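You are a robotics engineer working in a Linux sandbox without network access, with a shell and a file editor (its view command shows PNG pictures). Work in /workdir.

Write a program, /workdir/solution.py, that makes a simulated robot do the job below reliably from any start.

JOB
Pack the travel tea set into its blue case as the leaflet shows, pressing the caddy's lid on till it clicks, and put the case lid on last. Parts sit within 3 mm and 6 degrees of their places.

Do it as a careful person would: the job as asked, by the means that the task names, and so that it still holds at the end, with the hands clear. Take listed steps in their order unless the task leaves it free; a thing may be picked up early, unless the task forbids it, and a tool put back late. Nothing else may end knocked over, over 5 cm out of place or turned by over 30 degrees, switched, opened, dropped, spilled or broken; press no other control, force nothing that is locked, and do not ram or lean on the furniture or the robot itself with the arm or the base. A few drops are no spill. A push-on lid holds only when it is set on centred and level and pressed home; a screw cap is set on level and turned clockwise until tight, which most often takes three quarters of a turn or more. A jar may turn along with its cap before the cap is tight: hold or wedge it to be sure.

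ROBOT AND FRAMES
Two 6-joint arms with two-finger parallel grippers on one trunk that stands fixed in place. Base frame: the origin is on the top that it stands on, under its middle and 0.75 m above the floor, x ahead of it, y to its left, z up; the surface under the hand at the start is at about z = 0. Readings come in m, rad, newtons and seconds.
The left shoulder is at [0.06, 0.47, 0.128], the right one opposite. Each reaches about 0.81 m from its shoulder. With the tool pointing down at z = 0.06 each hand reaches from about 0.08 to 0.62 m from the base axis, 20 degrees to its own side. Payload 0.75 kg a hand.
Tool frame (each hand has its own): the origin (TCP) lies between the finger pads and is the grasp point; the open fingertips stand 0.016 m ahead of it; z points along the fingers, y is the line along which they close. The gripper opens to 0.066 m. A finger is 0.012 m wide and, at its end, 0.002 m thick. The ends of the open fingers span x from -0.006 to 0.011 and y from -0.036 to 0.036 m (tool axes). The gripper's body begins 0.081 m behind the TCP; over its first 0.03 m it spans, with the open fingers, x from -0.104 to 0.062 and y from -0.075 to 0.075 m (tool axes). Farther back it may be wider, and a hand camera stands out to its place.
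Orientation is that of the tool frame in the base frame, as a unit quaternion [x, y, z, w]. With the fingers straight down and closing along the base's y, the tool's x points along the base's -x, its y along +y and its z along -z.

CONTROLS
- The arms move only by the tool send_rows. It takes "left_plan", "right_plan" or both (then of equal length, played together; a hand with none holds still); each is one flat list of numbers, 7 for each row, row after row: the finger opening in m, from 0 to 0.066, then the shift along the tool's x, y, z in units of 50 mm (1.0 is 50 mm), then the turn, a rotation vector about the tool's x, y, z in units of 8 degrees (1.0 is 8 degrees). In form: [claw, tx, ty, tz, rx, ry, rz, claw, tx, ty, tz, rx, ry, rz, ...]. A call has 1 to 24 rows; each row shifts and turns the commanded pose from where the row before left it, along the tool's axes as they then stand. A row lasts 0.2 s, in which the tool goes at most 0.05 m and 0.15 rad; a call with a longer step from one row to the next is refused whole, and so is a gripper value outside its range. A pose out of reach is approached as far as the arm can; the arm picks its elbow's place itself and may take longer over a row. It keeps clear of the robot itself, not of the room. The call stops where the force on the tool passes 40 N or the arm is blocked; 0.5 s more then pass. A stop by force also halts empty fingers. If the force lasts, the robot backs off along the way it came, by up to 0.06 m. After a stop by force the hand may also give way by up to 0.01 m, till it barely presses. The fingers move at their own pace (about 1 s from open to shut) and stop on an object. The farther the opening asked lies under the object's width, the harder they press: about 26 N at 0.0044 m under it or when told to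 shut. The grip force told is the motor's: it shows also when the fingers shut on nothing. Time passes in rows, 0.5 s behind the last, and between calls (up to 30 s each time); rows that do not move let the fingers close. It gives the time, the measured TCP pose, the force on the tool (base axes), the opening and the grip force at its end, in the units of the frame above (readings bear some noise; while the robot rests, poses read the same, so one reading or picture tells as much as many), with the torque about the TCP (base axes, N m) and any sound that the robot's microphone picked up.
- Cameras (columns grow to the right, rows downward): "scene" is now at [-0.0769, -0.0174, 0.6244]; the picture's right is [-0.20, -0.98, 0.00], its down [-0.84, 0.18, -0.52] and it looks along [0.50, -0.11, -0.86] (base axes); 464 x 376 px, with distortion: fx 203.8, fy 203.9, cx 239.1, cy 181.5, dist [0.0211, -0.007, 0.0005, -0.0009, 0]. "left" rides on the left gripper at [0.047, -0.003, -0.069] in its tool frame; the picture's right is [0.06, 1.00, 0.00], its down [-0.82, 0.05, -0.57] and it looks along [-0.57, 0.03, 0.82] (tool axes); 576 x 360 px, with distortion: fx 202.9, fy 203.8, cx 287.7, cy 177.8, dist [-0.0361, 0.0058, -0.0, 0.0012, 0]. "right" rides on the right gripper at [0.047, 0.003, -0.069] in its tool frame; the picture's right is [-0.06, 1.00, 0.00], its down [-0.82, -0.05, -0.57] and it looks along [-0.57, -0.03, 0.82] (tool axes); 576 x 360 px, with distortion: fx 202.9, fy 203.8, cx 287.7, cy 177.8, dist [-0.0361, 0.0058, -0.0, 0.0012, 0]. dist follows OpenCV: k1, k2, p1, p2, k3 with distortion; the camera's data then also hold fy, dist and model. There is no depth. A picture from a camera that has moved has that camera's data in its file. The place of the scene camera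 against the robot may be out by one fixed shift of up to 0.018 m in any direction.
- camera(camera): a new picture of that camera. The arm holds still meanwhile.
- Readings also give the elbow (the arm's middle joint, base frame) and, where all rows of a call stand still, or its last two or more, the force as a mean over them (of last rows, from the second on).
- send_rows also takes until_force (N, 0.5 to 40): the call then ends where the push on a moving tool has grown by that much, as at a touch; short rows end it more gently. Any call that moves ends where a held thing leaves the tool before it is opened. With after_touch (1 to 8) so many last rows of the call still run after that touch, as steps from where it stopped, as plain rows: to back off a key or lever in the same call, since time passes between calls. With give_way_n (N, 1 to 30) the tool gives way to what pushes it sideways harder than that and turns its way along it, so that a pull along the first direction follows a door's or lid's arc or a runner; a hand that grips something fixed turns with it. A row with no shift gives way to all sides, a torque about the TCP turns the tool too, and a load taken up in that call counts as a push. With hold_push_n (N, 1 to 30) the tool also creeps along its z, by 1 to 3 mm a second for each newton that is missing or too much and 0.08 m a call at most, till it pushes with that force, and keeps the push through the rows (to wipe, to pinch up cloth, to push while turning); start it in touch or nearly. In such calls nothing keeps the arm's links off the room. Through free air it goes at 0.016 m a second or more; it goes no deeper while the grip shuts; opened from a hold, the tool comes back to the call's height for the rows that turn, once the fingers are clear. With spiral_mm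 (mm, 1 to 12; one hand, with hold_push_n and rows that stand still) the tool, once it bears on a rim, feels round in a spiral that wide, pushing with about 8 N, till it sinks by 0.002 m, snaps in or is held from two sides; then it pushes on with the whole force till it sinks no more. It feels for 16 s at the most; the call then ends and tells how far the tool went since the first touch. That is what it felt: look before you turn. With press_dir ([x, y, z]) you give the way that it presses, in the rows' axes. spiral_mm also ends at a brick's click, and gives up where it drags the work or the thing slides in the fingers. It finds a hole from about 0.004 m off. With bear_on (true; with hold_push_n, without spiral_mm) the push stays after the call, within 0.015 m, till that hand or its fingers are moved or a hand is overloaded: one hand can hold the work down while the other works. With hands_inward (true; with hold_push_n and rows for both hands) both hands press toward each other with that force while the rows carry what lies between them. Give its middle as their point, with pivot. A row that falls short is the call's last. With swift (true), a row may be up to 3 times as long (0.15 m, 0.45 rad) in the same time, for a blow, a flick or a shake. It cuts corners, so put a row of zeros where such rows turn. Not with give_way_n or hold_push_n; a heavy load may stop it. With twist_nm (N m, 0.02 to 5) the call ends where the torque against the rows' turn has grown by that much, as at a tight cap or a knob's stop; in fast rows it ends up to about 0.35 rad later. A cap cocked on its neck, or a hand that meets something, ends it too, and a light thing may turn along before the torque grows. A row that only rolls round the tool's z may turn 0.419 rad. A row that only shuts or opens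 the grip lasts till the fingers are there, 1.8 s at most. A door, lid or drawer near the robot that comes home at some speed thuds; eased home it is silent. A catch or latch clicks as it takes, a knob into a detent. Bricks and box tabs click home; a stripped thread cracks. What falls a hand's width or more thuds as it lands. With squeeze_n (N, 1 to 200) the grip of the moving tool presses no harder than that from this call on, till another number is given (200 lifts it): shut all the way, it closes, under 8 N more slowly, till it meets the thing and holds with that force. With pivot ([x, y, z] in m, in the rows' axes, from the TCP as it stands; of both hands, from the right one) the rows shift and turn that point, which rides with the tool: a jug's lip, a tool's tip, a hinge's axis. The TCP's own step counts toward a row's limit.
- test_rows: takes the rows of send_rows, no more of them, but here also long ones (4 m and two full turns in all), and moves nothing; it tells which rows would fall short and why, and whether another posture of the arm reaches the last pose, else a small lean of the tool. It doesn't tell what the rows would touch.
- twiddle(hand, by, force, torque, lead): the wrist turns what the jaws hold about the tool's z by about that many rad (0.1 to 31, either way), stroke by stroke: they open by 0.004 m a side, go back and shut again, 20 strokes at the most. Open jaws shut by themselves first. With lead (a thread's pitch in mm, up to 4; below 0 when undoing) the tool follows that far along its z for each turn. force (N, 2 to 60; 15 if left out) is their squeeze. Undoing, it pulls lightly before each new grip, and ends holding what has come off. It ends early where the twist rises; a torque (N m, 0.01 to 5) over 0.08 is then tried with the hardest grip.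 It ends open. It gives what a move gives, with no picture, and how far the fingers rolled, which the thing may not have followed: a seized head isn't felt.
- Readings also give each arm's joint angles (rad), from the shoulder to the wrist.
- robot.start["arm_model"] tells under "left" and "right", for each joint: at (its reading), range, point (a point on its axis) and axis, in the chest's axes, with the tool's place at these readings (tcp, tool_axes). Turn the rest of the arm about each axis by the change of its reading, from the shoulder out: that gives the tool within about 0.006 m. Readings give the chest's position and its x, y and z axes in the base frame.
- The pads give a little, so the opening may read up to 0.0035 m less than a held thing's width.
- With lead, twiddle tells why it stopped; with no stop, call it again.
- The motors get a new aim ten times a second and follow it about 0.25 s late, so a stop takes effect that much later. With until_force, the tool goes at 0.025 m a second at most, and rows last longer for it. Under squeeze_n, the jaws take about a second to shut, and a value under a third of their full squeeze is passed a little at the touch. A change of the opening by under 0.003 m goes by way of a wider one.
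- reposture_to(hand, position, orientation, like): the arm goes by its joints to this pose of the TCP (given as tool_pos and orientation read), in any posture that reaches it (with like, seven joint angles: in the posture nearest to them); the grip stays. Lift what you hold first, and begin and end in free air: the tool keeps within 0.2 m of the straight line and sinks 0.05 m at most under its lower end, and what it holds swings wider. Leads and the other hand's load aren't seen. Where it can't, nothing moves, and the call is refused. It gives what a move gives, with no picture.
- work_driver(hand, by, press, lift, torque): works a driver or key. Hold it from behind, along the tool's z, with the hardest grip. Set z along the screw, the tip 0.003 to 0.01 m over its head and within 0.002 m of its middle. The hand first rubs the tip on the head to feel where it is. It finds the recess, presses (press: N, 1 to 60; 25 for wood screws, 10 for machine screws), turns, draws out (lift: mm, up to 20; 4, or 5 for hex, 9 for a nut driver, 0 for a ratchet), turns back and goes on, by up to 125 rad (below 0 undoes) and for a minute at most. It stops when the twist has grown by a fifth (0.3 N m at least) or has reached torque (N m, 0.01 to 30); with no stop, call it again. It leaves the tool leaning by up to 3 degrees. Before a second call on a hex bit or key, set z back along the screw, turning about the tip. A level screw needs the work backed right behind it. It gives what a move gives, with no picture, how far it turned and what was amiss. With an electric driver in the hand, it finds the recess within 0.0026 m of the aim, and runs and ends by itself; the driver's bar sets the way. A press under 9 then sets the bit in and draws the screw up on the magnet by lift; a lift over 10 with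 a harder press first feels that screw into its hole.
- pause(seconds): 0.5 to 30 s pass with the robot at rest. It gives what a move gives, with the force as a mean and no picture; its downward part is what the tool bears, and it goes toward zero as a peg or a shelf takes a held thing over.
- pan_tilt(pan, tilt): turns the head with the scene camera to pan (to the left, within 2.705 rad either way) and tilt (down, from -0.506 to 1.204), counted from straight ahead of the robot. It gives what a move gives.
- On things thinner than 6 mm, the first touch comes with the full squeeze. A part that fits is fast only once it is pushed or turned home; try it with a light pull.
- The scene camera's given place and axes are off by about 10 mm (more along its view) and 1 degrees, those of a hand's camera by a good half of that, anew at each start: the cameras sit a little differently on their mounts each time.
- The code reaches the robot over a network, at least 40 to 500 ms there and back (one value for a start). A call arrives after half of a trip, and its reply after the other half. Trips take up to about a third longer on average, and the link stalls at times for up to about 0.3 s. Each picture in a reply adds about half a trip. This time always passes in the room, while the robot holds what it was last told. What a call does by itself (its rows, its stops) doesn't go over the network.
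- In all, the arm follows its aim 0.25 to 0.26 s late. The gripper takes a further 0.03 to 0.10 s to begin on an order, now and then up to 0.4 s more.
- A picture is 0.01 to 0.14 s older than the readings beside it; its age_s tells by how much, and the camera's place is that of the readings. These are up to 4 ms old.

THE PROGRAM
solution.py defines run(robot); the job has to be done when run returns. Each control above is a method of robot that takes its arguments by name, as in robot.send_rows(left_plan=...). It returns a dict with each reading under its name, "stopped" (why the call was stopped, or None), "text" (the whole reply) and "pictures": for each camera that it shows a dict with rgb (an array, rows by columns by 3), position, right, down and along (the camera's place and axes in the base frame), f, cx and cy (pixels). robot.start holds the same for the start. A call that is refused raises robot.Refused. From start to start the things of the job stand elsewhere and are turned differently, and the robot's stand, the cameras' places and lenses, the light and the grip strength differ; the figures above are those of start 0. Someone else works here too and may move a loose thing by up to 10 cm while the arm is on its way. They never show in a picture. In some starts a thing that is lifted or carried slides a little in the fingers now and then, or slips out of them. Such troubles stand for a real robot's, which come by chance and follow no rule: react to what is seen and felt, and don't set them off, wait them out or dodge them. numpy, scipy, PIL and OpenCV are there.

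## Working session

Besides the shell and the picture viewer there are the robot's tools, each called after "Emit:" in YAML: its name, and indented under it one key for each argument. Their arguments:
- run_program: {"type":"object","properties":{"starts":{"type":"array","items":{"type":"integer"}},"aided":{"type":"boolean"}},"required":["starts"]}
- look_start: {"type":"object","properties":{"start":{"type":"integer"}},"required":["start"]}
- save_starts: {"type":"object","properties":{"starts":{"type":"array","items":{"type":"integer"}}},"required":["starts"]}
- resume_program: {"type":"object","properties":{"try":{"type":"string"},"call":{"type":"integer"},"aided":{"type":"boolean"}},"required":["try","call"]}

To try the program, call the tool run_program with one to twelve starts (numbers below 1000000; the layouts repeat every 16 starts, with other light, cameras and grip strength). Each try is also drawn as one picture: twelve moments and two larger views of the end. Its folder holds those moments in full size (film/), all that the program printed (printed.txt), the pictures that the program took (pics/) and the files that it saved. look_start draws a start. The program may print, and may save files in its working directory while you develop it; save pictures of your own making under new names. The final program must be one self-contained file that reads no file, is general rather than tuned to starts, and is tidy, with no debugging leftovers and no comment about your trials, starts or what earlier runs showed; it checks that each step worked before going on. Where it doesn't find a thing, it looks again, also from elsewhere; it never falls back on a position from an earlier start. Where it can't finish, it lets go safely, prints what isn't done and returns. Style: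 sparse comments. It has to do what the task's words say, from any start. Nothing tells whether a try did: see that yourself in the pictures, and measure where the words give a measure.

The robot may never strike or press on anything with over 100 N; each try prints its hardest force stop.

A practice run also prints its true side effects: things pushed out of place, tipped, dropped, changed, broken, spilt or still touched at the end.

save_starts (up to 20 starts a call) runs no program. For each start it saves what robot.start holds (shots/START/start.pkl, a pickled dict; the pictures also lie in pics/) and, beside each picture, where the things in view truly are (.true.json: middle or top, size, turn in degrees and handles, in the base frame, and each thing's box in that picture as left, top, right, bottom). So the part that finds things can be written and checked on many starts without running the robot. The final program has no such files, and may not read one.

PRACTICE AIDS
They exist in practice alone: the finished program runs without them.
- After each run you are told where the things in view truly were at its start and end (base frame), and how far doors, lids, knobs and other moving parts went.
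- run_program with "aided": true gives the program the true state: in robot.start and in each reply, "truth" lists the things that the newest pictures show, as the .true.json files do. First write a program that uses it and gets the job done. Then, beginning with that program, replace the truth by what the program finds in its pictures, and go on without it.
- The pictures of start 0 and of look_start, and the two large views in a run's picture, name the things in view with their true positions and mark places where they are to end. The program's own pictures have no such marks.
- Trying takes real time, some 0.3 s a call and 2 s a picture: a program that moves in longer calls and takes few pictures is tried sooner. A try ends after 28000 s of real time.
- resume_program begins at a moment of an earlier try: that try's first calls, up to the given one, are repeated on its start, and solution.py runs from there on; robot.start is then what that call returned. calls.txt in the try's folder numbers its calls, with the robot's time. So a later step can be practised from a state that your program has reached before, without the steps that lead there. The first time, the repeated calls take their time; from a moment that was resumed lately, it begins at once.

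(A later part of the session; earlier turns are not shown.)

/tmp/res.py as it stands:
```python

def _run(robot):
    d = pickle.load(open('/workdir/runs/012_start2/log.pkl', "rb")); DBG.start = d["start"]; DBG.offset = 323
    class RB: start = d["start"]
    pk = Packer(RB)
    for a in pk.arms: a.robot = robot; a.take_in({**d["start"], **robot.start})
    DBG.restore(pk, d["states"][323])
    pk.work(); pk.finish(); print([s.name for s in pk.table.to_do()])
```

```bash
cd /workdir && cat src/70_task.py
```

```text
# ---------------------------------------------------------------- the job

# x, y, z, yaw and pitch of the tool for pictures that cover each arm's side of the table
SURVEY = {"right": [(0.32, -0.09, 0.24, 50, -5), (0.17, -0.08, 0.27, 10, -15), (0.28, -0.36, 0.3, 0, -15), (0.35, -0.23, 0.29, 80, -15)],
          "left": [(0.36, 0.33, 0.27, 0, -15), (0.17, 0.27, 0.27, -10, -15), (0.13, 0.08, 0.27, -80, -15), (0.31, 0.14, 0.25, -45, -10)]}
ROUND_THE_CASE = [(55, 5, 0), (130, 0, -15), (-20, 10, 15)]
STEADY = (2 * MM, 2 * MM, 2 * MM, 0.012, 0.012, 0.02)
NEARBY = (3 * MM, 3 * MM, 3 * MM, 0.07, 0.07, 0.07)
CLOSE, WIDE = (5, 3, 2, 1.5, 1.5), (12, 8, 5, 3, 2, 1.5, 1.5)
CERTAIN = 10 * DEG
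TRIES = 10


def refined(thing, views, others):
    """The thing, turned anew where these views show its spout or label well."""
    turned = thing if lying(thing) else oriented(thing, views, others)
    return turned if turned.doubt < CERTAIN else thing


def measure(guesses, view, others, spread=NEARBY):
    """The best fit to one picture from these guesses."""
    fits = [fit(guess, [view], others, spread, reaches, play=0.01) for guess in guesses for reaches in (CLOSE, WIDE)]
    return max(fits, key=lambda thing: thing.score)


class Packer:
    def __init__(self, robot):
        self.arms = [Arm(robot, "right"), Arm(robot, "left")]
        self.table = Table(self.arms)
        self.active, self.watcher = self.arms[0], None
        self.origin = None
        self.case_lost = False

    def other(self, arm):
        return self.arms[1 - self.arms.index(arm)]

    def nearest(self, point):
        return min(self.arms, key=lambda arm: norm(arm.shoulder - point))

    # ---- moving and looking

    def in_the_way(self, arm):
        other = self.other(arm)
        return self.table.obstacles() + [part.at(other.pose @ part.pose) for part in [other.load, *HAND_RODS] if part]

    def go(self, arm, target):
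        for _ in range(3):
            if arm.move(*route(arm, target, self.in_the_way(arm))):
                return
            if arm.reply["stopped"]:
                break
        raise Trouble(f"the {arm.name} arm was held up on its way")

    def park(self, arm):
        target = tool_pose((0.22, -0.4 * arm.side, 0.28), 0.4 * arm.side)
        if norm(arm.pose.p - target.p) > 0.03 and not arm.load and arm is not self.watcher:
            self.go(arm, target)

    def travel(self, arm, target):
        self.park(self.other(arm))
        self.active = arm
        self.go(arm, target)

    def look_from(self, arm, poses, count=None):
        """Pictures from those of these poses that the arm can get to."""
        views = []
        self.park(self.other(arm))
        for pose in map(arm.eased, poses):
            if len(views) != count and arm.reaches(pose, -MM) and gaps(pose(hand_points(FULL_OPEN)), self.in_the_way(arm)).min() > 0.022:
                try:
                    self.travel(arm, pose)
                except Trouble as trouble:
                    print(trouble)
                views.append(arm.look())
        return views

    def look_round(self, arm, point, distance, angles, count=None, high=0.4):
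        return self.look_from(arm, [vantage(arm, point, distance, yaw * arm.side, pitch, roll * arm.side, high)
                                    for yaw, pitch, roll in np.array(angles) * DEG], count)

    def survey(self, arm, shift=0.0):
        return self.look_from(arm, [tool_pose((x - shift, y, z + shift), yaw * DEG + 12 * shift * arm.side, pitch * DEG)
                                    for x, y, z, yaw, pitch in SURVEY[arm.name]])

    # ---- finding things

    def explore(self):
        table, views = self.table, []
        for arm in self.arms:
            guess = table.case and table.case.pose
            for shift in (0.0, 0.04, 0.02):
                views += self.survey(arm, shift)
                guess = guess or first_sight_of_case(views)
                if guess:
                    break
            else:
                raise Trouble("the case is not to be seen")
            table.set_case(calibrate_on(views, guess))
            table.loose = search([CASE_LID], views, [table.case], table.places()[::5])
            views += self.look_round(arm, table.case.pose.p, 0.21, ROUND_THE_CASE)
        table.set_case(calibrate_on(views, table.case.pose))
        x, y, _ = table.case.pose.p
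        table.board = find_flat(Thing(BOARD, upright(x, y, BOARD_TOP)), views, table.screens())
        table.fixed.append(find_flat(Thing(LEAFLET, Pose((x + 0.2, y, 0.138), rot_y(-60 * DEG))), views, table.screens()))
        places = table.places()
        table.discover(ORDER[:-1], views, places[places[:, 2] == 0])
        DBG.world(self) #dbg

    def hunt_case(self):
        for arm in self.arms:
            views = self.look_round(arm, self.table.case.pose.p, 0.32, ROUND_THE_CASE, 2)
            case = find_flat(self.table.case, views, self.table.screens(self.table.case), 32)
            if case.score > 0.33:
                self.table.set_case(case.pose)
                self.case_lost = False
                return
        raise Trouble("the case is not to be found")

    def hunt(self, shape):
        """Looks for a lost part: first in the case and about the hand that lost it, then all over."""
        table, arm, near = self.table, self.active, self.active.pose.p * [1, 1, 0]
        views = self.look_round(arm, near, 0.28, [(20, -10, 0), (100, -10, 0), (-50, -10, 0)])
        for attempt in range(3):
            for slot in table.slots(shape):
                part = Thing(shape, table.case.pose @ slot)
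                for view in best_views(part, views, table.screens(), 1):
                    if colour_match(part, [view], table.screens())[0] > 0.5 and self.inspect(part, view, 0.4):
                        return
            if table.discover([shape], views, table.places(near, 0.16) if attempt == 0 else table.places()):
                return
            if attempt < 2:
                views += self.survey(self.other(arm), 0.04 * attempt) + self.survey(arm, 0.04 * attempt)
        if not any(thing.shape is shape for thing in table.loose):
            raise Trouble(f"the {shape.name} is not to be found")

    def look_at_part(self, part, views):
        """Measures a loose part anew and gives by how much its turn changed. If it has moved, it is looked for nearby."""
        table, others = self.table, self.table.screens(part)
        seen = judge(fit(part, views, others, (4 * MM, 4 * MM, 3 * MM, 0.1, 0.1, 0.1)), views[-1:], others)
        if seen.score < 0.42 and part.shape is not CASE_LID:
            afresh = identify(part.shape, part.pose(2 * part.shape.middle) * [1, 1, 0], views[-1:], others)
            if afresh.score > seen.score + 0.05 and not lying(afresh):
                seen = spun(afresh, part.pose.yaw - afresh.pose.yaw)
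                seen.doubt = part.doubt
        DBG.seen(views[-1].arm, 'look', part, seen, views[-1], others) #dbg
        if seen.score < SURE + 0.03 or norm(seen.middle - part.middle) > 8 * MM:
            table.loose.remove(part)
            table.discover([part.shape], views[-1:], table.places(part.middle, 0.13))
            raise Trouble(f"the {part.shape.name} is not where it was")
        seen = table.levelled(refined(seen, views, others))
        turn = norm(seen.pose.minus(part.pose)[3:])
        part.pose, part.doubt = seen.pose, seen.doubt
        return turn

    def study(self, part):
        """Looks closely from several sides till the spout or the label has been seen."""
        arm, views = self.nearest(part.middle), []
        for turn in (180, 60, 300):
            if part.doubt < CERTAIN or lying(part):
                return
            sides = [tool_pose(part.middle + rise * UP, part.pose.yaw + (turn + off) * DEG) for rise in (0.1, 0.15) for off in (0, 30, -30)]
            views += self.look_from(arm, sides, 1)
            if views:
                self.look_at_part(part, views)

    def sight_case(self, view, others):
        """The case's pose as this picture has it."""
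        case, others = self.table.case, others + self.table.screens(self.table.case)
        seen = fit(case, [view], others, STEADY, CLOSE, play=0.01)
        if seen.score < 0.4:
            again = measure([case], view, others, (8 * MM, 8 * MM, 2 * MM, 0.012, 0.012, 0.06))
            seen = again if again.score > seen.score + 0.05 else seen
        DBG.seen(view.arm, 'case', case, seen, view, others) #dbg
        if seen.score < 0.22:
            self.case_lost = True
            raise Trouble("the case is not where it was")
        if norm(seen.pose(CASE.hull) - case.hull, axis=1).max() > 4 * MM:
            self.table.set_case(seen.pose)
        return seen.pose

    # ---- picking up

    def pick(self, arm, part, grip):
        shape, views = part.shape, []
        self.travel(arm, (part.pose @ grip).shifted(APPROACH * way_in(part.pose)))
        for _ in range(2):
            views.append(arm.look())
            if self.look_at_part(part, views) > 15 * DEG:
                raise Trouble(f"the {shape.name} is turned otherwise than it seemed")
            target, way = part.pose @ grip, way_in(part.pose)
            if len(views) == 1:
                arm.move(target.shifted((overlap(part, target) + 0.014) * way), step=0.015)
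        arm.opening = wide_opening(shape)
        arm.settle(target.shifted((overlap(part, target) + 6 * MM) * way), 1.5 * MM)
        if arm.descend(target, way, 6 * MM) > 5.5 * MM:
            raise Trouble(f"the fingers met something on the way to the {shape.name}")
        arm.settle(target, 1.5 * MM, 3)
        arm.set_opening(0)
        DBG.say('  grasp error', arm.pose.minus(target)[:3] * 1000, 'width', arm.width * 1000, arm.reply[arm.name + '_grip_force']) #dbg
        if abs(arm.width - HANDLING[shape].width + 1.5 * MM) > 5 * MM:
            raise Trouble(f"the fingers did not close on the {shape.name}")
        load = part.at(arm.pose.inv() @ part.pose)
        load.pose.p[1] -= load.pose(HANDLING[shape].contact * UP)[1]
        self.table.loose.remove(part)
        self.origin = part.pose
        arm.take(load)
        arm.move(arm.pose.raised(0.02), step=6 * MM)
        self.check_load(arm.look())

    def check_load(self, view):
        """Measures how the part sits in the fingers."""
        load = view.arm.load
        held = load.at(view.tool @ load.pose)
        seen = measure([held], view, ())
        if seen.score < 0.45 or norm(seen.middle - held.middle) > 3 * MM:
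            seen = measure([seen, *slides(held, view.tool)], view, ())
        seen = refined(seen, [view], ())
        DBG.seen(view.arm, 'hand', held, seen, view, ()) #dbg
        if seen.score < 0.2:
            return held
        load.pose = view.tool.inv() @ seen.pose
        return seen

    # ---- setting down

    def let_go(self, arm):
        """Opens the fingers and lifts them clear. Gives the part as it was left."""
        part = arm.load.at(arm.pose @ arm.load.pose)
        arm.load = None
        arm.set_opening(slack_opening(part.shape))
        arm.move(arm.pose.raised(max(overlap(part, arm.pose), 0.012) + 0.012), step=6 * MM)
        arm.opening = FULL_OPEN
        arm.move(arm.pose.raised(0.025))
        return part

    def put_down(self, arm, goal):
        self.travel(arm, goal.raised(0.02) @ arm.load.pose.inv())
        self.check_load(arm.look())
        target = goal @ arm.load.pose.inv()
        arm.settle(target.raised(8 * MM), 2 * MM)
        arm.descend(target.raised(-5 * MM), UP, 6 * MM)
        self.table.loose.append(self.table.levelled(self.let_go(arm)))

    def post_watcher(self, arm):
        """The case lid hides the case from the hand that holds it, so the other hand looks in from low beside it."""
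        angles = [(yaw, pitch, 0) for pitch in (48, 40) for yaw in (42, 36, 50, 30)]
        views = self.look_round(arm, self.table.case.pose.p, 0.32, angles, 1, 0.32)
        if not views:
            raise Trouble("the case can't be watched")
        self.table.set_case(self.sight_case(views[0], []))
        self.watcher = arm

    def aim(self, arm, goal):
        """The tool's pose that has its load at the goal."""
        view = arm.look()
        seen = self.check_load(view)
        if self.watcher:
            view = self.watcher.look()
            before, seen = seen, measure([seen], view, [self.table.case], STEADY)
            DBG.seen(view.arm, 'watch', before, seen, view, [self.table.case]) #dbg
        return self.sight_case(view, [seen]) @ goal @ seen.pose.inv() @ arm.pose

    def insert(self, arm, goal):
        shape = arm.load.shape
        entry = HANDLING[shape].entry
        self.travel(arm, (self.table.case.pose @ goal).raised(entry + clearance(shape)) @ arm.load.pose.inv())
        if shape is CASE_LID:
            target = self.aim(arm, goal)
            arm.settle(target.raised(entry + clearance(shape) - 5 * MM), 2 * MM)
            if arm.descend(target.raised(entry + HOVER), UP, 0) > 5.5 * MM:
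                raise Trouble("the case lid caught on something")
        for attempt in range(6):
            for _ in range(2):
                target = self.aim(arm, goal)
                target = DBG.spoil(target, shape, attempt) #dbg
                arm.settle(target.raised(entry + 5 * MM), HANDLING[shape].play / 2)
                DBG.say('  hover error', arm.pose.minus(target.raised(entry + 5 * MM)) * [1000, 1000, 1000, 57, 57, 57]) #dbg
            arm.clicked = False
            left = arm.descend(target.raised(-3 * MM), UP, 5 * MM) - 3 * MM
            DBG.say('  left', left * 1000) #dbg
            if left > entry - 3 * MM and attempt > 0:
                arm.feel_for_hole()
                left = (arm.pose.p - target.p)[2]
                DBG.say('  spiral', arm.pose.minus(target)[:3] * 1000, arm.force) #dbg
                if 3 * MM < left < entry - 2 * MM:
                    left = arm.descend(arm.pose.raised(-left - 3 * MM), UP, 0) - 3 * MM
            if shape is CADDY_LID and left < entry - 2 * MM:
                arm.press(12 * MM)
                return self.let_go(arm)
            if left < 3 * MM or arm.clicked and shape is CADDY_LID:
                return self.let_go(arm)
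            arm.move(target.raised(entry + HOVER), step=5 * MM)
        raise Trouble(f"the {shape.name} does not go in")

    def press_home(self, arm, lid):
        """Presses on the middle of the caddy's lid with the shut fingertips."""
        touch = Pose(lid.pose(CADDY_LID.height * UP), arm.pose.R) @ Pose((-PAD, 0, -TIP))
        arm.set_opening(0)
        arm.settle(touch.raised(6 * MM), 1.5 * MM)
        arm.move(touch, step=3 * MM, touching=True)
        arm.press(36 * MM)
        arm.move(touch.raised(0.04), step=8 * MM)
        arm.set_opening(FULL_OPEN)

    def locate(self, part, view):
        """Measures a part at the case against it. Gives the part, the case's pose and how far the part is off the nearest slot."""
        table, shape = self.table, part.shape
        slot = min(table.slots(shape), key=lambda s: norm((table.case.pose @ s).p - part.pose.p))
        seated = part.at(upright(*(table.case.pose @ slot).p, part.pose.yaw))
        seen = refined(measure([part, seated], view, table.screens()), [view], table.screens())
        DBG.seen(view.arm, 'set', part, seen, view, table.screens()) #dbg
        case = self.sight_case(view, [seen])
        table.set_case(case)
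        return seen.at(case.inv() @ seen.pose), slot

    def inspect(self, part, view, sure=SURE):
        """Looks whether the part sits in one of its slots; if so it counts as packed."""
        table, shape = self.table, part.shape
        local, slot = self.locate(part, view)
        part.pose, part.doubt = table.case.pose @ local.pose, local.doubt
        offset = local.middle - slot(shape.middle)
        turn = abs(wrap(local.pose.yaw - slot.yaw)) if shape in (TEAPOT, CADDY) else 0
        DBG.say('  seated', offset * 1000, local.pose.tilt / DEG, turn / DEG) #dbg
        if shape is CADDY_LID:
            if not view.arm.clicked and local.score > sure and norm(offset[:2]) < 3 * MM and offset[2] < 8 * MM and local.pose.tilt < 9 * DEG:
                self.press_home(view.arm, part)
            seated = view.arm.clicked and norm(offset[:2]) < 8 * MM
        else:
            seated = local.score > sure and norm(offset[:2]) < 3 * MM and abs(offset[2]) < 3 * MM and local.pose.tilt < 5.5 * DEG and turn < 4 * DEG
        if seated:
            table.packed.append(part.at(upright(*local.pose(2 * shape.middle)[:2], slot.p[2], local.pose.yaw)))
            table.set_case(table.case.pose)
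        return seated

    def audit(self):
        """Looks the packed parts over; one that is no longer in its place has to be done again."""
        table = self.table
        views = self.look_round(self.active, table.case.pose.p, 0.24, ROUND_THE_CASE, 1)
        for view in views:
            case = self.sight_case(view, [])
            placed = pieces([table.case.at(case)])
            for part, there in zip(list(table.packed), placed[1:]):
                others = [thing for thing in placed if thing is not there]
                seen = fit(there, [view], others, STEADY, (2, 1.5, 1.5), play=0.01)
                DBG.say('  audit', part.shape.name, seen.score, seen.support, len(outline(there, view, others)[0]), colour_match(there, [view], others)[0], (seen.middle - there.middle) * 1000) #dbg

    # ---- the steps

    def recover(self):
        """Puts back what is held and brings the open hands up."""
        self.watcher = None
        for arm in self.arms:
            arm.relax()
            if arm.load:
                self.put_down(arm, self.origin)
            if arm.opening < arm.width - 2 * MM:
                arm.set_opening(arm.width + 0.01)
            if arm.opening < FULL_OPEN:
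                arm.move(arm.pose.raised(0.06), step=0.01)
                arm.set_opening(FULL_OPEN)

    def pack(self, shape):
        table = self.table
        if self.case_lost:
            self.hunt_case()
        if shape in table.missing():
            self.hunt(shape)
        if not any(thing.shape is shape for thing in table.loose):
            return
        if shape is CASE_LID:
            self.audit()
        part = table.choose(shape)
        self.study(part)
        plan = table.plan(part)
        DBG.plan(table, part, plan) #dbg
        arm = plan.arm
        arm.tried += [part.pose @ plan.grip] + ([table.case.pose @ plan.goal @ plan.grip] if plan.direct else [])
        if shape is CASE_LID:
            self.post_watcher(self.other(arm))
        self.pick(arm, part, plan.grip)
        if not plan.direct:
            return self.put_down(arm, plan.goal)
        part = self.insert(arm, plan.goal)
        if not self.inspect(part, (self.watcher or arm).look()):
            table.loose.append(table.levelled(part))
            raise Trouble(f"the {shape.name} does not sit right")
        for arm in self.arms:
            arm.tried = []

    def work(self):
        tries = {}
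        while self.table.to_do():
            shape, left = self.table.to_do()[0], len(self.table.to_do())
            tries[left] = tries.get(left, 0) + 1
            if tries[left] > TRIES:
                return
            try:
                self.recover()
                DBG.checkpoint(self) #dbg
                self.pack(shape)
            except Trouble as trouble:
                print(trouble)

    def finish(self):
        for _ in range(3):
            try:
                self.recover()
                for arm in (self.active, self.other(self.active)):
                    self.park(arm)
                return
            except Trouble as trouble:
                print(trouble)


def run(robot):
    packer = Packer(robot)
    try:
        packer.explore()
        packer.work()
    except Trouble as trouble:
        print(trouble)
    packer.finish()
    left = [shape.name for shape in packer.table.to_do()]
    print("Not packed: " + ", ".join(left) if left else "The tea set is packed.")
```

```bash
cd /workdir && cat tools/dbg0.py tools/resume.py tools/build.py tools/ins.py; ls tools runs; df -h . | tail -1; free -m
```

```text
import pickle, time, traceback
np.set_printoptions(suppress=True, linewidth=200, precision=1, floatmode='fixed')
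class _Dbg:
    def __init__(s): s.log = []; s.tag = ''; s.truth = None; s.calls = []; s.on = True; s.fits = []; s.lines = []; s.t = 0; s.worlds = []; s.states = {}; s.offset = 0; s.start = None
    def view(s, v, pic):
        if not s.on: return
        v.n = len(s.log)
        s.log.append(dict(h=v.arm.name, tag=s.tag, pic={**pic, 'rgb': None, 'png': cv2.imencode('.png', np.asarray(pic['rgb']))[1]}, cal=v.arm.calibration.copy(), beige=v.arm.beige, width=v.arm.width, truth=s.truth, t=v.arm.reply['t']))
    def sent(s, arm, rows, opt):
        s.t = arm.reply['t']
        s.calls.append(dict(h=arm.name, n=len(rows), opt=opt, q=arm.q, p=arm.pose.p, F=arm.force, w=arm.width, t=arm.reply['t'], tag=s.tag, stopped=arm.reply['stopped'], text=arm.reply['text']))
        extra = arm.reply['text'].split('head pan')[-1].split('\n')[1:]
        extra = [e for e in extra if 'force on the tool changed' not in e]
        if extra: s.say('   TEXT', ' | '.join(extra)[:330])
        if arm.reply.get('truth'): s.truth = arm.reply['truth']
    def reply(s, r):
        if 'heard' in r.get('text', ''): s.say('   CAMTEXT', r['text'][-200:])
        if r.get('truth'): s.truth = r['truth']
    def say(s, *a):
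        if s.on: s.lines.append('%4.0f ' % s.t + ' '.join('%.2f' % x if isinstance(x, float) else str(x) for x in a))
    def pk(s, t): return [(o.shape.name, o.pose.p, o.pose.R) for o in pieces(t)]
    def seen(s, arm, what, before, after, view, others):
        if not s.on: return
        s.fits.append(dict(n=view.n, what=what, before=s.pk([before]), after=s.pk([after]), others=s.pk([o for o in others if o not in ROBOT]), score=after.score))
        d = after.pose.minus(before.pose); d[:3] = after.middle - before.middle
        x = view.tool.inv() @ after.pose
        s.say(f'  #{view.n} {what} {after.shape.name} s={after.score:.2f} n={after.support:.0f}', d[:3] * 1000, d[3:] / DEG, *([x(HANDLING[after.shape].contact * UP) * 1000] if what == 'hand' else []))
    def plan(s, pk, part, plan):
        t = part.pose @ plan.grip; g = (pk.case.pose if plan.direct else Pose()) @ plan.goal @ plan.grip
        yaw = lambda T: round(np.degrees(np.arctan2(-T.R[1, 0], -T.R[0, 0])))
        s.say(f'PLAN {part.shape.name} at', part.pose.p * 1000, f'tilt {part.pose.tilt / DEG:.0f} {plan.arm.name} cost {plan.cost:.1f} pitch {np.degrees(np.arcsin(plan.grip.R[2, 0])):.0f} yaw {yaw(t)}->{yaw(g)}', 'direct' if plan.direct else 'RELAY')
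    def world(s, pk): s.worlds.append(s.pk([o for o in pk.table.obstacles() if o not in ROBOT]))
    def spoil(s, target, shape, attempt): return target
    def checkpoint(s, pk):
        T = pk.table; f = lambda L: [(o.shape.name, o.pose.p, o.pose.R, o.doubt) for o in L]
        n = s.offset + len(s.calls) + len(s.log); s.say('checkpoint', n, T.to_do()[0].name)
        s.states[n] = dict(arms=[dict(calibration=a.calibration, beige=a.beige, slack=a.slack, mount=(a.mount.p, a.mount.R), q=a.q) for a in pk.arms], active=pk.arms.index(pk.active),
                           case=(T.case.pose.p, T.case.pose.R), board=f([T.board]), fixed=f(T.fixed[len(ROBOT):]), loose=f(T.loose), packed=f(T.packed))
    def restore(s, pk, st):
        SH = {x.name: x for x in ORDER + [BOARD, LEAFLET]}; T = pk.table; g = lambda L: [Thing(SH[n], Pose(p, R), 0.5, d) for n, p, R, d in L]
        for a, e in zip(pk.arms, st['arms']): a.calibration, a.beige, a.slack, a.q = e['calibration'], e['beige'], e['slack'], e['q']; a.opening = a.width = FULL_OPEN
        T.board = g(st['board'])[0]; T.fixed += g(st['fixed']); T.loose = g(st['loose']); T.packed = g(st['packed']); T.set_case(Pose(*st['case'])); pk.active = pk.arms[st['active']]
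    def save(s, robot):
        open('debug.txt', 'w').write('\n'.join(s.lines) + '\n')
        pickle.dump(dict(log=s.log, start=s.start or dict(robot.start), states=s.states, calls=s.calls, fits=s.fits, worlds=s.worlds), open('log.pkl', 'wb'))
DBG = _Dbg()
_print = print
def print(*a):
    DBG.say('PRINT', *a); _print(*a)
_run = run
def run(robot):
    t0 = time.time()
    try: _run(robot)
    except Exception: print(traceback.format_exc()[-700:])
    print('real %.0f s, cpu %.0f s, %d pictures, %d calls, t=%.0f' % (time.time() - t0, time.process_time(), len(DBG.log), len(DBG.calls), DBG.t))
    DBG.save(robot)
# resume.py run call [extra.py]: dev build that goes on from a checkpoint
import sys,glob,subprocess
r=glob.glob('/workdir/runs/*'+sys.argv[1])[-1];n=int(sys.argv[2])
open('/tmp/res.py','w').write(f'''
def _run(robot):
    d = pickle.load(open({r+"/log.pkl"!r}, "rb")); DBG.start = d["start"]; DBG.offset = {n}
    class RB: start = d["start"]
    pk = Packer(RB)
    for a in pk.arms: a.robot = robot; a.take_in({{**d["start"], **robot.start}})
    DBG.restore(pk, d["states"][{n}])
    pk.work(); pk.finish(); print([s.name for s in pk.table.to_do()])
''')
subprocess.run(['python3','/workdir/tools/build.py','dev','/tmp/res.py']+sys.argv[3:])
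import sys,glob
# build.py final | dev [extra.py] | lib
mode=sys.argv[1]
s=''.join(open(f).read() for f in sorted(glob.glob('/workdir/src/*.py')))
if mode=='final':
    s=''.join(l for l in s.splitlines(True) if '#dbg' not in l)
else:
    s+=open('/workdir/tools/dbg0.py').read()
    for f in sys.argv[2:]: s+='\n\n'+open(f).read()
open('/workdir/tools/lib.py' if mode=='lib' else '/workdir/solution.py','w').write(s)
# ins.py prefix [shape]: one line per insertion attempt
import sys,glob,re
for r in sorted(glob.glob('/workdir/runs/'+sys.argv[1]+'*')):
    try: L=open(r+'/debug.txt').read().split('\n')
    except: continue
    plan=None;hov=None;downs=[];held=False
    for l in L:
        if 'PLAN' in l: plan=re.sub(r'at \[.*\] ','',l[10:]).replace('cost ','c').replace('pitch ','p').replace('direct','');held=False;first=True
        if 'hover error' in l: hov=l.split('error')[1];downs=[]
        m=re.search(r'down (\S+) \[(.*?)\]',l)
        if m: downs.append('%.0f:(%s)'%(float(m[1]),','.join(m[2].split())))
        if re.search(r'  left ',l) and (len(sys.argv)<3 or re.match(sys.argv[2],plan)):
            print(r.split('start')[1].rjust(3),l[:4],(plan if first else '').ljust(44),' '.join(downs),'L',l.split()[-1]);first=False
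runs:
002_start0
003_start0
004_start0
005_start0
006_start0
007_start0
008_start17
008_start34
008_start51
008_start70
009_start105
009_start122
009_start139
009_start156
009_start16
009_start173
009_start190
009_start207
009_start36
009_start53
009_start71
009_start88
010_start0
011_start0
012_start1
012_start2
012_start3
012_start4
012_start5
012_start8
013_start2
014_start2
015_start0
015_start1
015_start10
015_start11
015_start12
015_start3
015_start4
015_start5
015_start6
015_start7
015_start8
015_start9

tools:
anmot.py
anmot2.py
anmot3.py
anmot4.py
bacase.py
base0.py
bias.py
build.py
cal0.py
cam.py
caseg.npy
cover.py
dbg0.py
errfit.py
errmodel.py
ins.py
kin.py
lib.py
mock.py
mont.py
off.py
resume.py
rings.py
show.py
surv.py
survcal.pkl
survcal.py
torq.py
tplan.py
tsearch.py
undef.py
/dev/vda        252G  2.8G   79G   4% /
               total        used        free      shared  buff/cache   available
Mem:            3984         320        3268          13         620        3664
Swap:              0           0           0
```

```bash
cd /workdir && cat tools/off.py tools/show.py; python3 tools/ins.py 015 | head -120
```

```text
# offline helpers
import sys,pickle,glob,os,time,subprocess
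sys.path.insert(0,'/workdir/tools')
subprocess.run(['python3','/workdir/tools/build.py','lib'])
from lib import *
import builtins;print=builtins.print
import lib
DBG.on=False
class RB: pass
NAMES={'green tea cup':CUP,'green travel teapot':TEAPOT,'steel tea strainer':STRAINER,'green teapot lid':TEAPOT_LID,'red tea caddy':CADDY,'gold caddy lid':CADDY_LID,'blue case lid':CASE_LID,'tea set case':CASE}
def load(run):
    d=pickle.load(open(run+'/log.pkl','rb'));rb=RB();rb.start=d['start']
    A={h:Arm(rb,h) for h in('left','right')}
    return d,A
def mkview(A,e,cal=True):
    a=A[e['h']];a.width=e['width']
    if cal: a.calibration=e['cal'];a.beige=e.get('beige',a.beige)
    if e['pic']['rgb'] is None: e['pic']['rgb']=cv2.imdecode(e['pic']['png'],1)
    v=a.view_of(e['pic']);v.tag=e['tag'];return v
def draw(view,things,others=(),scale=3,crop=None,col=(255,0,255)):
    im=cv2.resize(view.rgb,None,fx=scale,fy=scale,interpolation=cv2.INTER_CUBIC)
    allp=[]
    for t in things:
        P,uv,n=outline(t,view,[o for o in list(things)+list(others) if o is not t]);allp.append(uv)
        for u in uv: cv2.circle(im,tuple(np.round(((u+.5)*scale-.5)*4).astype(int)),3,col,-1,cv2.LINE_AA,2)
    if crop:
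        uv=np.vstack(allp)
        if len(uv)==0: return np.zeros((crop,crop,3),np.uint8)
        c=(uv.min(0)+uv.max(0))/2*scale;s=int(np.ptp(uv,axis=0).max()*scale*1.3)+20
        im=cv2.resize(cv2.getRectSubPix(im,(s,s),tuple(map(float,c))),(crop,crop),interpolation=cv2.INTER_AREA)
    return im
def sheet(ims,cols,out='v/a.png',labels=None):
    ims=[np.ascontiguousarray(i) for i in ims]
    if labels:
        for i,l in zip(ims,labels): cv2.putText(i,l,(2,12),0,0.42,(255,255,0),1,cv2.LINE_AA)
    while len(ims)%cols: ims.append(ims[0]*0)
    cv2.imwrite('/workdir/'+out,np.vstack([np.hstack(ims[i:i+cols]) for i in range(0,len(ims),cols)])[...,::-1])
SURV=[r for r in sorted(glob.glob('/workdir/runs/00[89]_*')) if os.path.exists(r+'/log.pkl')]
def survey(r):
    d,A=load(r);cal,p,yaw=pickle.load(open('/workdir/tools/survcal.pkl','rb'))[os.path.abspath(r)]
    for h in A: A[h].calibration,A[h].beige=cal[h]
    V=[mkview(A,e,False) for e in d['log']];case=upright(*p,yaw)
    tr=[t for t in d['start']['truth'] if t['name']=='tea set case'][0]['centre'];W=case@upright(tr[0],tr[1],0.037).inv()
    return d,A,V,Thing(CASE,case),W
def truths(T,W,upright_only=False):
    out=[]
    for t in T:
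        s=NAMES.get(t['name'])
        if s is None or s is CASE or (upright_only and t['tilt']>1): continue
        yaw=t['yaw']*DEG+(np.pi/2 if s is CASE_LID else 0);p=np.array(t['centre'],float)
        if s is TEAPOT: p=p-0.0065*rot_z(yaw)[:,0]
        p[2]=t['foot_top_z'][0] if t['tilt']<2 else p[2]-s.height/2
        o=Thing(s,W@upright(*p,yaw));o.tilt=t['tilt'];out.append(o)
    return out
def state(run,n=None):
    run=glob.glob('/workdir/runs/*'+run)[-1]
    d,A=load(run);rb=RB();rb.start=d['start'];pk=Packer(rb);DBG.restore(pk,d['states'][n or max(d['states'])]);return d,pk
# show.py run n1 n2 ... [crop]: overlays of logged fits
import sys;sys.path.insert(0,'/workdir/tools')
from off import *
SH={s.name:s for s in [CUP,TEAPOT,STRAINER,TEAPOT_LID,CADDY,CADDY_LID,CASE,CASE_LID,BOARD,LEAFLET]}
def th(L): return [Thing(SH[n],Pose(p,R)) for n,p,R in L]
if __name__=='__main__':
    r=glob.glob('/workdir/runs/*'+sys.argv[1])[-1];d,A=load(r);ims=[];lab=[]
    full='full' in sys.argv
    for n in [int(a) for a in sys.argv[2:] if a.isdigit()]:
        v=mkview(A,d['log'][n]);F=[f for f in d['fits'] if f['n']==n]
        v.rgb=np.clip(v.rgb*(115/np.percentile(v.rgb[:200],70)),0,255).astype(np.uint8)
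        T=[t for f in F for t in th(f['after'])]
        im=draw(v,T,scale=2)
        ims.append(cv2.resize(im,(576,360),interpolation=cv2.INTER_AREA) if full else im[:520,296:856]);lab.append('#%d '%n+' '.join('%s %.2f'%(f['what'],f['score']) for f in F))
    sheet(ims,min(3,len(ims)),labels=lab)
  0  109 teapot tilt 0 left c0.6 p0 yaw 44->45        16:(1.8,-1.1,21.3) 8:(0.5,-1.3,12.2) 0:(1.3,-1.2,4.9) L 1.86
  0  154 strainer tilt 0 left c3.0 p-9 yaw 30->-59    30:(0.2,-1.1,28.2) 20:(0.2,-0.6,17.1) 10:(-0.4,-0.2,7.5) 0:(1.1,-0.7,3.4) L 0.38
  0  190 teapot lid tilt 0 left c0.8 p0 yaw -105->-179  0:(-0.1,0.9,4.3) L 1.27
  0  246 cup tilt 0 right c1.3 p0 yaw 120->120        14:(-0.5,-2.3,18.7) 7:(-0.4,-2.6,10.7) 0:(-0.6,-2.6,4.0) L 1.04
  0  290 cup tilt 0 left c1.3 p0 yaw 0->0             15:(0.3,-1.1,15.9) 7:(0.4,-1.4,8.7) 0:(0.8,-1.0,3.8) L 0.83
  0  334 cup tilt 0 left c1.9 p-9 yaw -60->-60        15:(0.4,-1.0,14.6) 8:(0.7,-1.4,11.6) 0:(0.4,-1.8,6.3) L 3.31
  0  342                                              15:(0.9,-0.8,20.2) 7:(0.7,-1.9,15.0) L 11.98
  0  357                                              15:(0.4,-0.4,16.4) 8:(0.3,0.2,8.5) 0:(0.6,-0.3,3.5) L 0.50
  0  399 cup tilt 0 right c3.6 p-18 yaw 75->75        15:(0.3,-0.1,18.6) 8:(-0.5,0.5,15.6) L 12.64
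  0  409                                              15:(0.6,0.1,18.4) 8:(0.9,0.6,15.5) L 12.50
  0  420                                              16:(0.2,0.7,17.9) 8:(0.6,0.3,14.4) L 11.40
  0  432                                              14:(0.5,0.5,15.0) 7:(1.8,-0.1,8.1) 0:(2.2,0.8,6.3) L 3.35
  0  446                                              13:(0.4,-0.1,14.9) 7:(0.0,0.2,7.7) 0:(0.3,0.9,2.1) L -0.86
  0  492 caddy tilt 0 right c0.0 p0 yaw -53->45       15:(2.7,0.7,21.2) L 18.17
  0  505                                              16:(0.7,1.2,17.4) 8:(0.3,1.3,8.5) 0:(1.0,1.7,2.2) L -0.80
  1  116 teapot tilt 0 left c0.7 p0 yaw -90->-90      14:(1.2,-0.8,13.2) 7:(1.1,-0.6,7.0) 0:(1.3,-0.9,4.4) L 1.39
  1  173 strainer tilt 0 left c3.0 p-9 yaw 30->-60    33:(1.4,0.3,38.2) 25:(0.5,-0.3,28.2) 16:(0.6,-0.9,21.2) 8:(0.8,-1.2,12.9) 0:(0.4,-1.0,5.2) L 2.24
  1  209 teapot lid tilt 0 left c0.4 p0 yaw 60->75    0:(-0.5,-2.3,5.6) L 2.65
  1  278 cup tilt 0 right c1.3 p0 yaw -165->-60       15:(0.4,0.1,18.4) 8:(-0.4,1.9,17.2) L 14.17
  1  294                                              16:(-0.1,0.1,16.8) 8:(-0.8,0.8,7.4) 0:(-0.3,1.1,4.7) L 1.68
  1  336 cup tilt 0 left c1.3 p0 yaw 0->0             15:(2.3,-2.4,22.9) L 19.88
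  1  352                                              16:(-0.7,0.4,14.6) 8:(-1.4,0.0,6.8) 0:(-0.9,-0.6,3.2) L 0.25
  1  392 cup tilt 0 left c1.9 p-9 yaw -45->-45        16:(-0.2,-1.9,22.8) L 19.83
  1  406                                              15:(0.0,0.4,15.3) 8:(0.3,0.2,8.5) 0:(0.7,-0.1,3.0) L 0.02
  1  482 cup tilt 18 right c2.5 p9 yaw -45->-75       15:(-0.9,1.7,17.8) 7:(-0.9,1.8,11.0) 0:(-0.7,1.6,4.6) L 1.61
  1  537 caddy tilt 0 right c0.0 p0 yaw 134->-75      15:(0.4,0.8,19.7) 8:(-0.6,0.7,11.4) 0:(0.1,0.9,4.9) L 1.86
  1  580 caddy tilt 0 right c0.0 p0 yaw 90->90        14:(-0.2,2.7,20.6) L 17.64
  1  594                                              14:(-0.2,-1.1,12.8) 7:(-0.3,-1.0,5.4) 0:(-0.2,-0.8,1.7) L -1.30
  1  638 caddy tilt 0 right c0.1 p0 yaw 30->30        15:(0.8,-0.4,14.5) 8:(0.9,-0.8,8.1) 0:(1.2,-0.4,0.8) L -2.16
  1  687 caddy lid tilt 0 right c6.3 p0 yaw 180->0    7:(0.0,0.1,8.9) 0:(-0.4,0.2,5.6) L 2.60
  1  769 case lid tilt 0 right c0.9 p-9 yaw 66->90    7:(2.5,1.8,12.3) 0:(3.9,3.0,12.1) L 9.09
  1  787                                              7:(0.1,1.2,12.5) 0:(0.9,1.9,12.2) L 9.17
 11  160 teapot tilt 0 left c0.5 p0 yaw -154->-45     15:(-1.7,1.7,11.0) 8:(-0.8,0.4,6.5) 0:(-0.9,0.7,3.1) L 0.12
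 11  203 strainer tilt 0 left c2.7 p0 yaw 0->-91      28:(-1.0,-1.0,30.2) 19:(-0.5,-0.3,20.8) 9:(-0.2,0.4,9.6) 0:(0.3,-0.2,3.2) L 0.20
 11  242 teapot lid tilt 17 left c0.3 p0 yaw 0->-91   5:(-2.2,-0.7,11.5) L 8.49
 11  252                                              0:(-0.3,0.2,5.3) L 2.34
 11  301 cup tilt 0 left c1.8 p0 yaw 30->75           15:(-1.1,-0.6,16.8) 7:(-0.4,-0.0,9.2) 0:(-0.9,-0.6,3.9) L 0.86
 11  340 cup tilt 0 left c1.3 p0 yaw 0->0             15:(0.9,-1.1,20.7) 8:(-0.9,-1.3,17.5) L 14.50
 11  352                                              14:(0.3,-0.9,14.8) 7:(0.4,-1.0,8.4) 0:(0.3,-0.9,3.6) L 0.61
 11  399 cup tilt 0 left c1.3 p0 yaw 30->45           14:(0.4,0.2,18.0) 7:(-2.3,-2.4,10.1) 0:(-1.1,-1.8,4.3) L 1.29
 11  439 cup tilt 0 right c1.3 p0 yaw -45->-45        15:(0.5,1.5,18.3) 7:(0.5,1.6,18.1) L 15.13
 11  451                                              14:(-0.5,-1.1,12.5) 7:(-0.4,-1.2,6.1) 0:(-0.3,-1.1,3.7) L 0.71
 11  505 caddy tilt 0 right c0.1 p0 yaw 156->-60      15:(-0.5,0.5,17.5) 8:(0.5,0.1,8.6) 0:(0.3,-0.1,2.7) L -0.30
 11  551 caddy lid tilt 10 right c3.5 p8 yaw 0->179   6:(-0.1,-0.6,9.2) 0:(-0.2,-0.5,4.8) L 1.83
 11  636 case lid tilt 0 right c2.8 p-18 yaw 149->90  6:(-0.7,0.9,11.9) L 8.90
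 11  655                                              6:(-0.1,0.4,4.2) 0:(0.1,0.8,3.2) L 0.17
 12  151 teapot tilt 16 left c1.7 p0 yaw -13->90      10:(-1.6,-0.2,10.2) 0:(-1.2,-0.5,2.7) L -0.34
 12  197 strainer tilt 0 left c3.0 p-9 yaw -90->-60   29:(-0.3,1.4,31.3) 19:(0.8,1.3,22.2) 10:(1.0,0.6,13.9) 0:(0.8,0.4,5.5) L 2.50
 12  247 teapot lid tilt 22 left c0.6 p-9 yaw 90->-60  6:(0.2,0.4,8.0) 0:(2.8,-0.2,6.2) L 3.20
 12  264                                              6:(0.3,0.1,7.0) 0:(1.1,-2.2,6.4) L 3.43
 12  276                                              0:(-0.1,-1.2,6.3) L 3.26
 12  284                                              6:(1.3,-0.4,4.7) 0:(1.1,-0.1,4.5) L 1.53
 12  334 cup tilt 19 right c1.7 p0 yaw 64->90         14:(-0.3,1.0,20.5) L 17.47
 12  346                                              14:(2.3,0.9,21.9) L 18.94
 12  380                                              9:(-0.0,-1.0,19.8) L 16.78
 12  412                                              13:(-1.2,0.5,21.2) L 18.22
 12  507 cup tilt 0 left c2.4 p-9 yaw -90->-57        15:(-0.1,-0.2,15.3) 7:(-0.2,0.6,6.9) 0:(0.2,-0.2,5.7) L 2.73
 12  546 cup tilt 0 left c1.3 p0 yaw 0->3             14:(-0.9,0.7,13.4) 7:(-0.7,0.9,7.2) 0:(-0.6,0.8,2.7) L -0.32
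 12  595 cup tilt 17 left c1.8 p0 yaw 180->-177       9:(2.7,0.9,14.9) L 11.92
 12  609                                              16:(1.5,-0.2,21.7) L 18.74
 12  634                                              16:(-0.3,0.0,18.4) 8:(4.6,0.5,13.9) L 10.91
 12  649                                              16:(1.1,0.1,16.5) 8:(4.0,-0.0,13.3) 0:(6.6,0.3,9.5) L 6.50
 12  664                                              14:(0.4,1.0,15.9) 7:(0.8,0.5,10.2) 0:(-0.5,0.7,3.4) L 0.40
 12  720 cup tilt 19 right c1.9 p9 yaw -16->137       14:(1.3,-0.9,20.5) L 17.54
 12  736                                              16:(0.6,-0.9,17.3) 8:(0.4,-1.1,9.8) 0:(0.6,-0.7,4.9) L 1.85
 12  784 caddy tilt 0 right c0.0 p0 yaw 1->-73        14:(-0.4,0.9,14.9) 7:(0.5,0.9,8.8) 0:(0.4,1.2,2.8) L -0.21
  3  116 teapot tilt 0 left c0.7 p0 yaw 29->-45       14:(-0.2,0.6,13.4) 7:(0.1,0.4,8.2) 0:(-0.0,0.5,3.6) L 0.62
  3  170 strainer tilt 0 left c3.0 p-9 yaw 15->-74    33:(1.5,0.8,32.1) 25:(1.0,0.5,26.2) 16:(0.7,0.7,18.0) 8:(0.7,0.0,9.6) 0:(0.9,-0.4,4.6) L 1.58
  3  220 teapot lid tilt 15 left c0.5 p0 yaw 165->75  5:(-2.1,1.2,4.9) 0:(-1.3,0.6,4.2) L 1.18
  3  274 cup tilt 19 right c1.7 p0 yaw -2->120        15:(-1.5,2.3,23.4) L 20.43
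  3  288                                              16:(1.4,3.5,22.8) L 19.85
  3  321                                              16:(1.4,0.9,21.2) L 18.21
  3  377 cup tilt 0 left c1.3 p0 yaw 0->1             15:(0.9,0.4,13.2) 7:(0.4,0.5,7.1) 0:(0.7,0.2,3.9) L 0.85
  3  420 cup tilt 0 left c1.9 p-9 yaw -60->-59        16:(2.3,-2.5,24.6) L 21.62
  3  432                                              15:(-0.9,1.3,15.0) 7:(-1.1,1.9,7.3) 0:(-1.2,1.3,3.6) L 0.61
  3  493 cup tilt 0 left c4.2 p-18 yaw -60->-59       13:(0.9,-2.9,21.0) L 18.04
  3  504                                              14:(-1.1,0.9,10.2) 7:(-1.2,0.4,8.6) 0:(0.1,-0.1,1.2) L -1.77
  3  610 caddy tilt 0 right c5.8 p-27 yaw 35->-59     14:(0.3,-1.6,17.1) 7:(0.2,-1.5,10.4) 0:(0.2,-0.5,3.1) L 0.09
  3  654 caddy lid tilt 0 right c7.4 p0 yaw 60->-74   6:(0.2,-0.8,13.2) L 10.19
  3  672                                              6:(0.2,1.4,7.9) 0:(0.7,1.7,3.9) L 0.87
  3  758 case lid tilt 0 right c1.1 p-9 yaw 164->91   7:(0.9,1.0,13.2) L 10.16
  3  768                                              6:(-1.9,0.3,11.8) L 8.84
  4  115 teapot tilt 0 left c0.7 p0 yaw 1->-90        15:(-0.3,1.0,16.8) 7:(-0.9,1.1,8.4) 0:(-1.4,0.0,4.3) L 1.32
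  4  166 strainer tilt 0 left c3.0 p-9 yaw 30->-60    29:(-0.3,-0.4,31.3) 19:(-0.6,-0.4,22.1) 10:(-1.1,0.6,11.9) 0:(0.2,-1.1,3.4) L 0.45
  4  216 teapot lid tilt 15 left c0.5 p-9 yaw -178->-75  0:(0.8,-0.3,5.9) L 2.90
  4  269 cup tilt 0 right c1.3 p0 yaw 120->120        16:(-1.0,-1.4,20.7) 8:(-2.3,1.6,14.9) L 11.95
  4  281                                              16:(-0.8,0.2,18.5) 8:(1.6,-3.4,13.8) L 10.83
  4  298                                              14:(0.3,-0.4,17.4) 7:(0.3,0.3,12.6) 0:(0.2,0.3,4.7) L 1.73
  4  346 cup tilt 0 left c1.3 p0 yaw -15->-15         15:(-0.0,-0.3,16.8) 8:(-0.0,-0.1,10.1) 0:(0.0,-0.1,2.3) L -0.73
  4  388 cup tilt 0 left c1.9 p-9 yaw -60->-60        15:(-0.5,-1.1,19.4) 7:(-0.4,-0.6,17.5) L 14.49
  4  398                                              15:(0.1,-1.3,21.1) L 18.07
  4  426                                              16:(0.7,-2.4,21.8) L 18.83
  4  463                                              19:(0.8,-0.9,30.2) L 27.16
  4  880 cup tilt 0 right c1.3 p0 yaw 150->134        10:(-0.4,-0.4,11.3) 0:(-0.3,-0.0,3.2) L 0.16
  5  130 teapot tilt 0 left c0.5 p0 yaw -93->-90      14:(0.0,0.6,10.5) 7:(-0.3,1.2,3.4) 0:(-0.1,0.8,2.7) L -0.33
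  5  164 strainer tilt 0 left c2.7 p0 yaw 0->-90      33:(-0.7,-0.7,29.6) 25:(0.1,-1.0,23.2) 16:(-0.1,-1.4,17.2) 8:(-0.1,-0.9,5.7) 0:(0.1,-1.1,2.8) L -0.19
  5  199 teapot lid tilt 16 left c0.3 p0 yaw 0->-90   0:(-0.1,-1.4,3.1) L 0.09
  5  240 cup tilt 16 left c1.9 p-9 yaw 180->-60       15:(-0.6,-0.3,15.0) 7:(-0.3,0.4,7.2) 0:(0.2,0.3,3.4) L 0.39
  5  271 cup tilt 0 left c1.3 p0 yaw -150->-150       14:(-0.6,0.3,13.0) 7:(-0.4,0.4,5.3) 0:(-0.3,-0.2,2.5) L -0.49
  5  311 cup tilt 0 left c1.3 p0 yaw 45->45           15:(0.4,-0.4,18.7) 7:(0.1,-0.2,11.3) 0:(0.4,-0.3,4.0) L 0.99
  5  348 cup tilt 0 left c2.1 p-9 yaw -60->-60        16:(0.3,0.9,16.4) 8:(-0.3,1.2,9.4) 0:(1.0,-0.7,9.6) L 6.58
  5  356                                              15:(-1.1,-0.1,11.9) 7:(-1.0,1.4,4.4) 0:(-0.4,0.0,2.5) L -0.51
  6  109 teapot tilt 0 left c1.4 p-9 yaw -47->-45     10:(-0.3,0.6,14.1) 0:(-0.5,0.6,4.3) L 1.27
  6  147 strainer tilt 0 left c4.5 p9 yaw -120->149   29:(0.6,-2.3,34.4) L 31.40
  6  164                                              30:(-0.8,1.3,33.1) 20:(-0.4,0.3,21.5) 10:(0.1,0.1,12.3) 0:(-0.4,0.3,4.2) L 1.20
  6  211 teapot lid tilt 0 left c1.2 p-9 yaw 15->-61  0:(1.9,-1.7,5.7) L 2.74
  6  252 cup tilt 0 right c1.3 p0 yaw 120->120        15:(-0.2,0.1,15.0) 8:(-0.9,0.1,6.5) 0:(-0.9,0.6,3.6) L 0.58
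  6  296 cup tilt 0 left c1.5 p0 yaw 180->180         16:(-0.1,0.7,8.4) 8:(0.5,0.6,7.4) 0:(0.1,0.4,3.0) L -0.00
  6  343 cup tilt 0 right c1.3 p0 yaw 0->45           16:(1.1,0.7,19.0) 8:(0.6,0.5,11.4) 0:(0.9,0.9,4.3) L 1.31
  6  396 cup tilt 0 right c1.4 p0 yaw -150->-60       14:(-1.3,-0.3,13.3) 7:(-1.7,-0.7,6.2) 0:(-1.7,-0.8,3.1) L 0.07
  6  441 caddy tilt 14 right c0.2 p0 yaw -24->45      14:(1.4,0.6,15.3) 7:(0.9,1.0,8.6) 0:(0.8,1.3,3.2) L 0.21
  7  129 teapot tilt 0 left c0.7 p0 yaw 101->-44      15:(0.6,-0.4,21.6) L 18.63
  7  138                                              15:(-0.4,-1.1,12.3) 7:(0.2,-1.0,4.4) 0:(-0.0,-0.6,3.0) L -0.03
  7  166 strainer tilt 0 left c3.0 p-9 yaw 15->-75    29:(1.2,-0.6,25.4) 19:(0.3,0.1,16.7) 10:(-0.7,0.7,6.0) 0:(-0.4,-0.1,3.3) L 0.35
  7  201 teapot lid tilt 17 left c0.5 p0 yaw 0->76    7:(1.2,-1.6,9.1) 0:(1.3,-2.0,3.6) L 0.62
  7  240 cup tilt 14 right c1.5 p0 yaw 119->121       16:(0.9,-0.1,17.3) 8:(3.0,-0.9,14.9) L 11.92
  7  249                                              15:(1.7,-1.5,16.2) 7:(3.3,-4.3,12.9) 0:(5.0,-5.1,9.5) L 6.49
  7  262                                              15:(0.4,0.4,20.0) 7:(4.9,-4.9,9.8) 0:(4.8,-5.4,8.5) L 5.55
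  7  276                                              20:(0.1,-0.3,34.4) L 31.40
  7  304                                              20:(3.2,0.4,34.6) L 31.59
```

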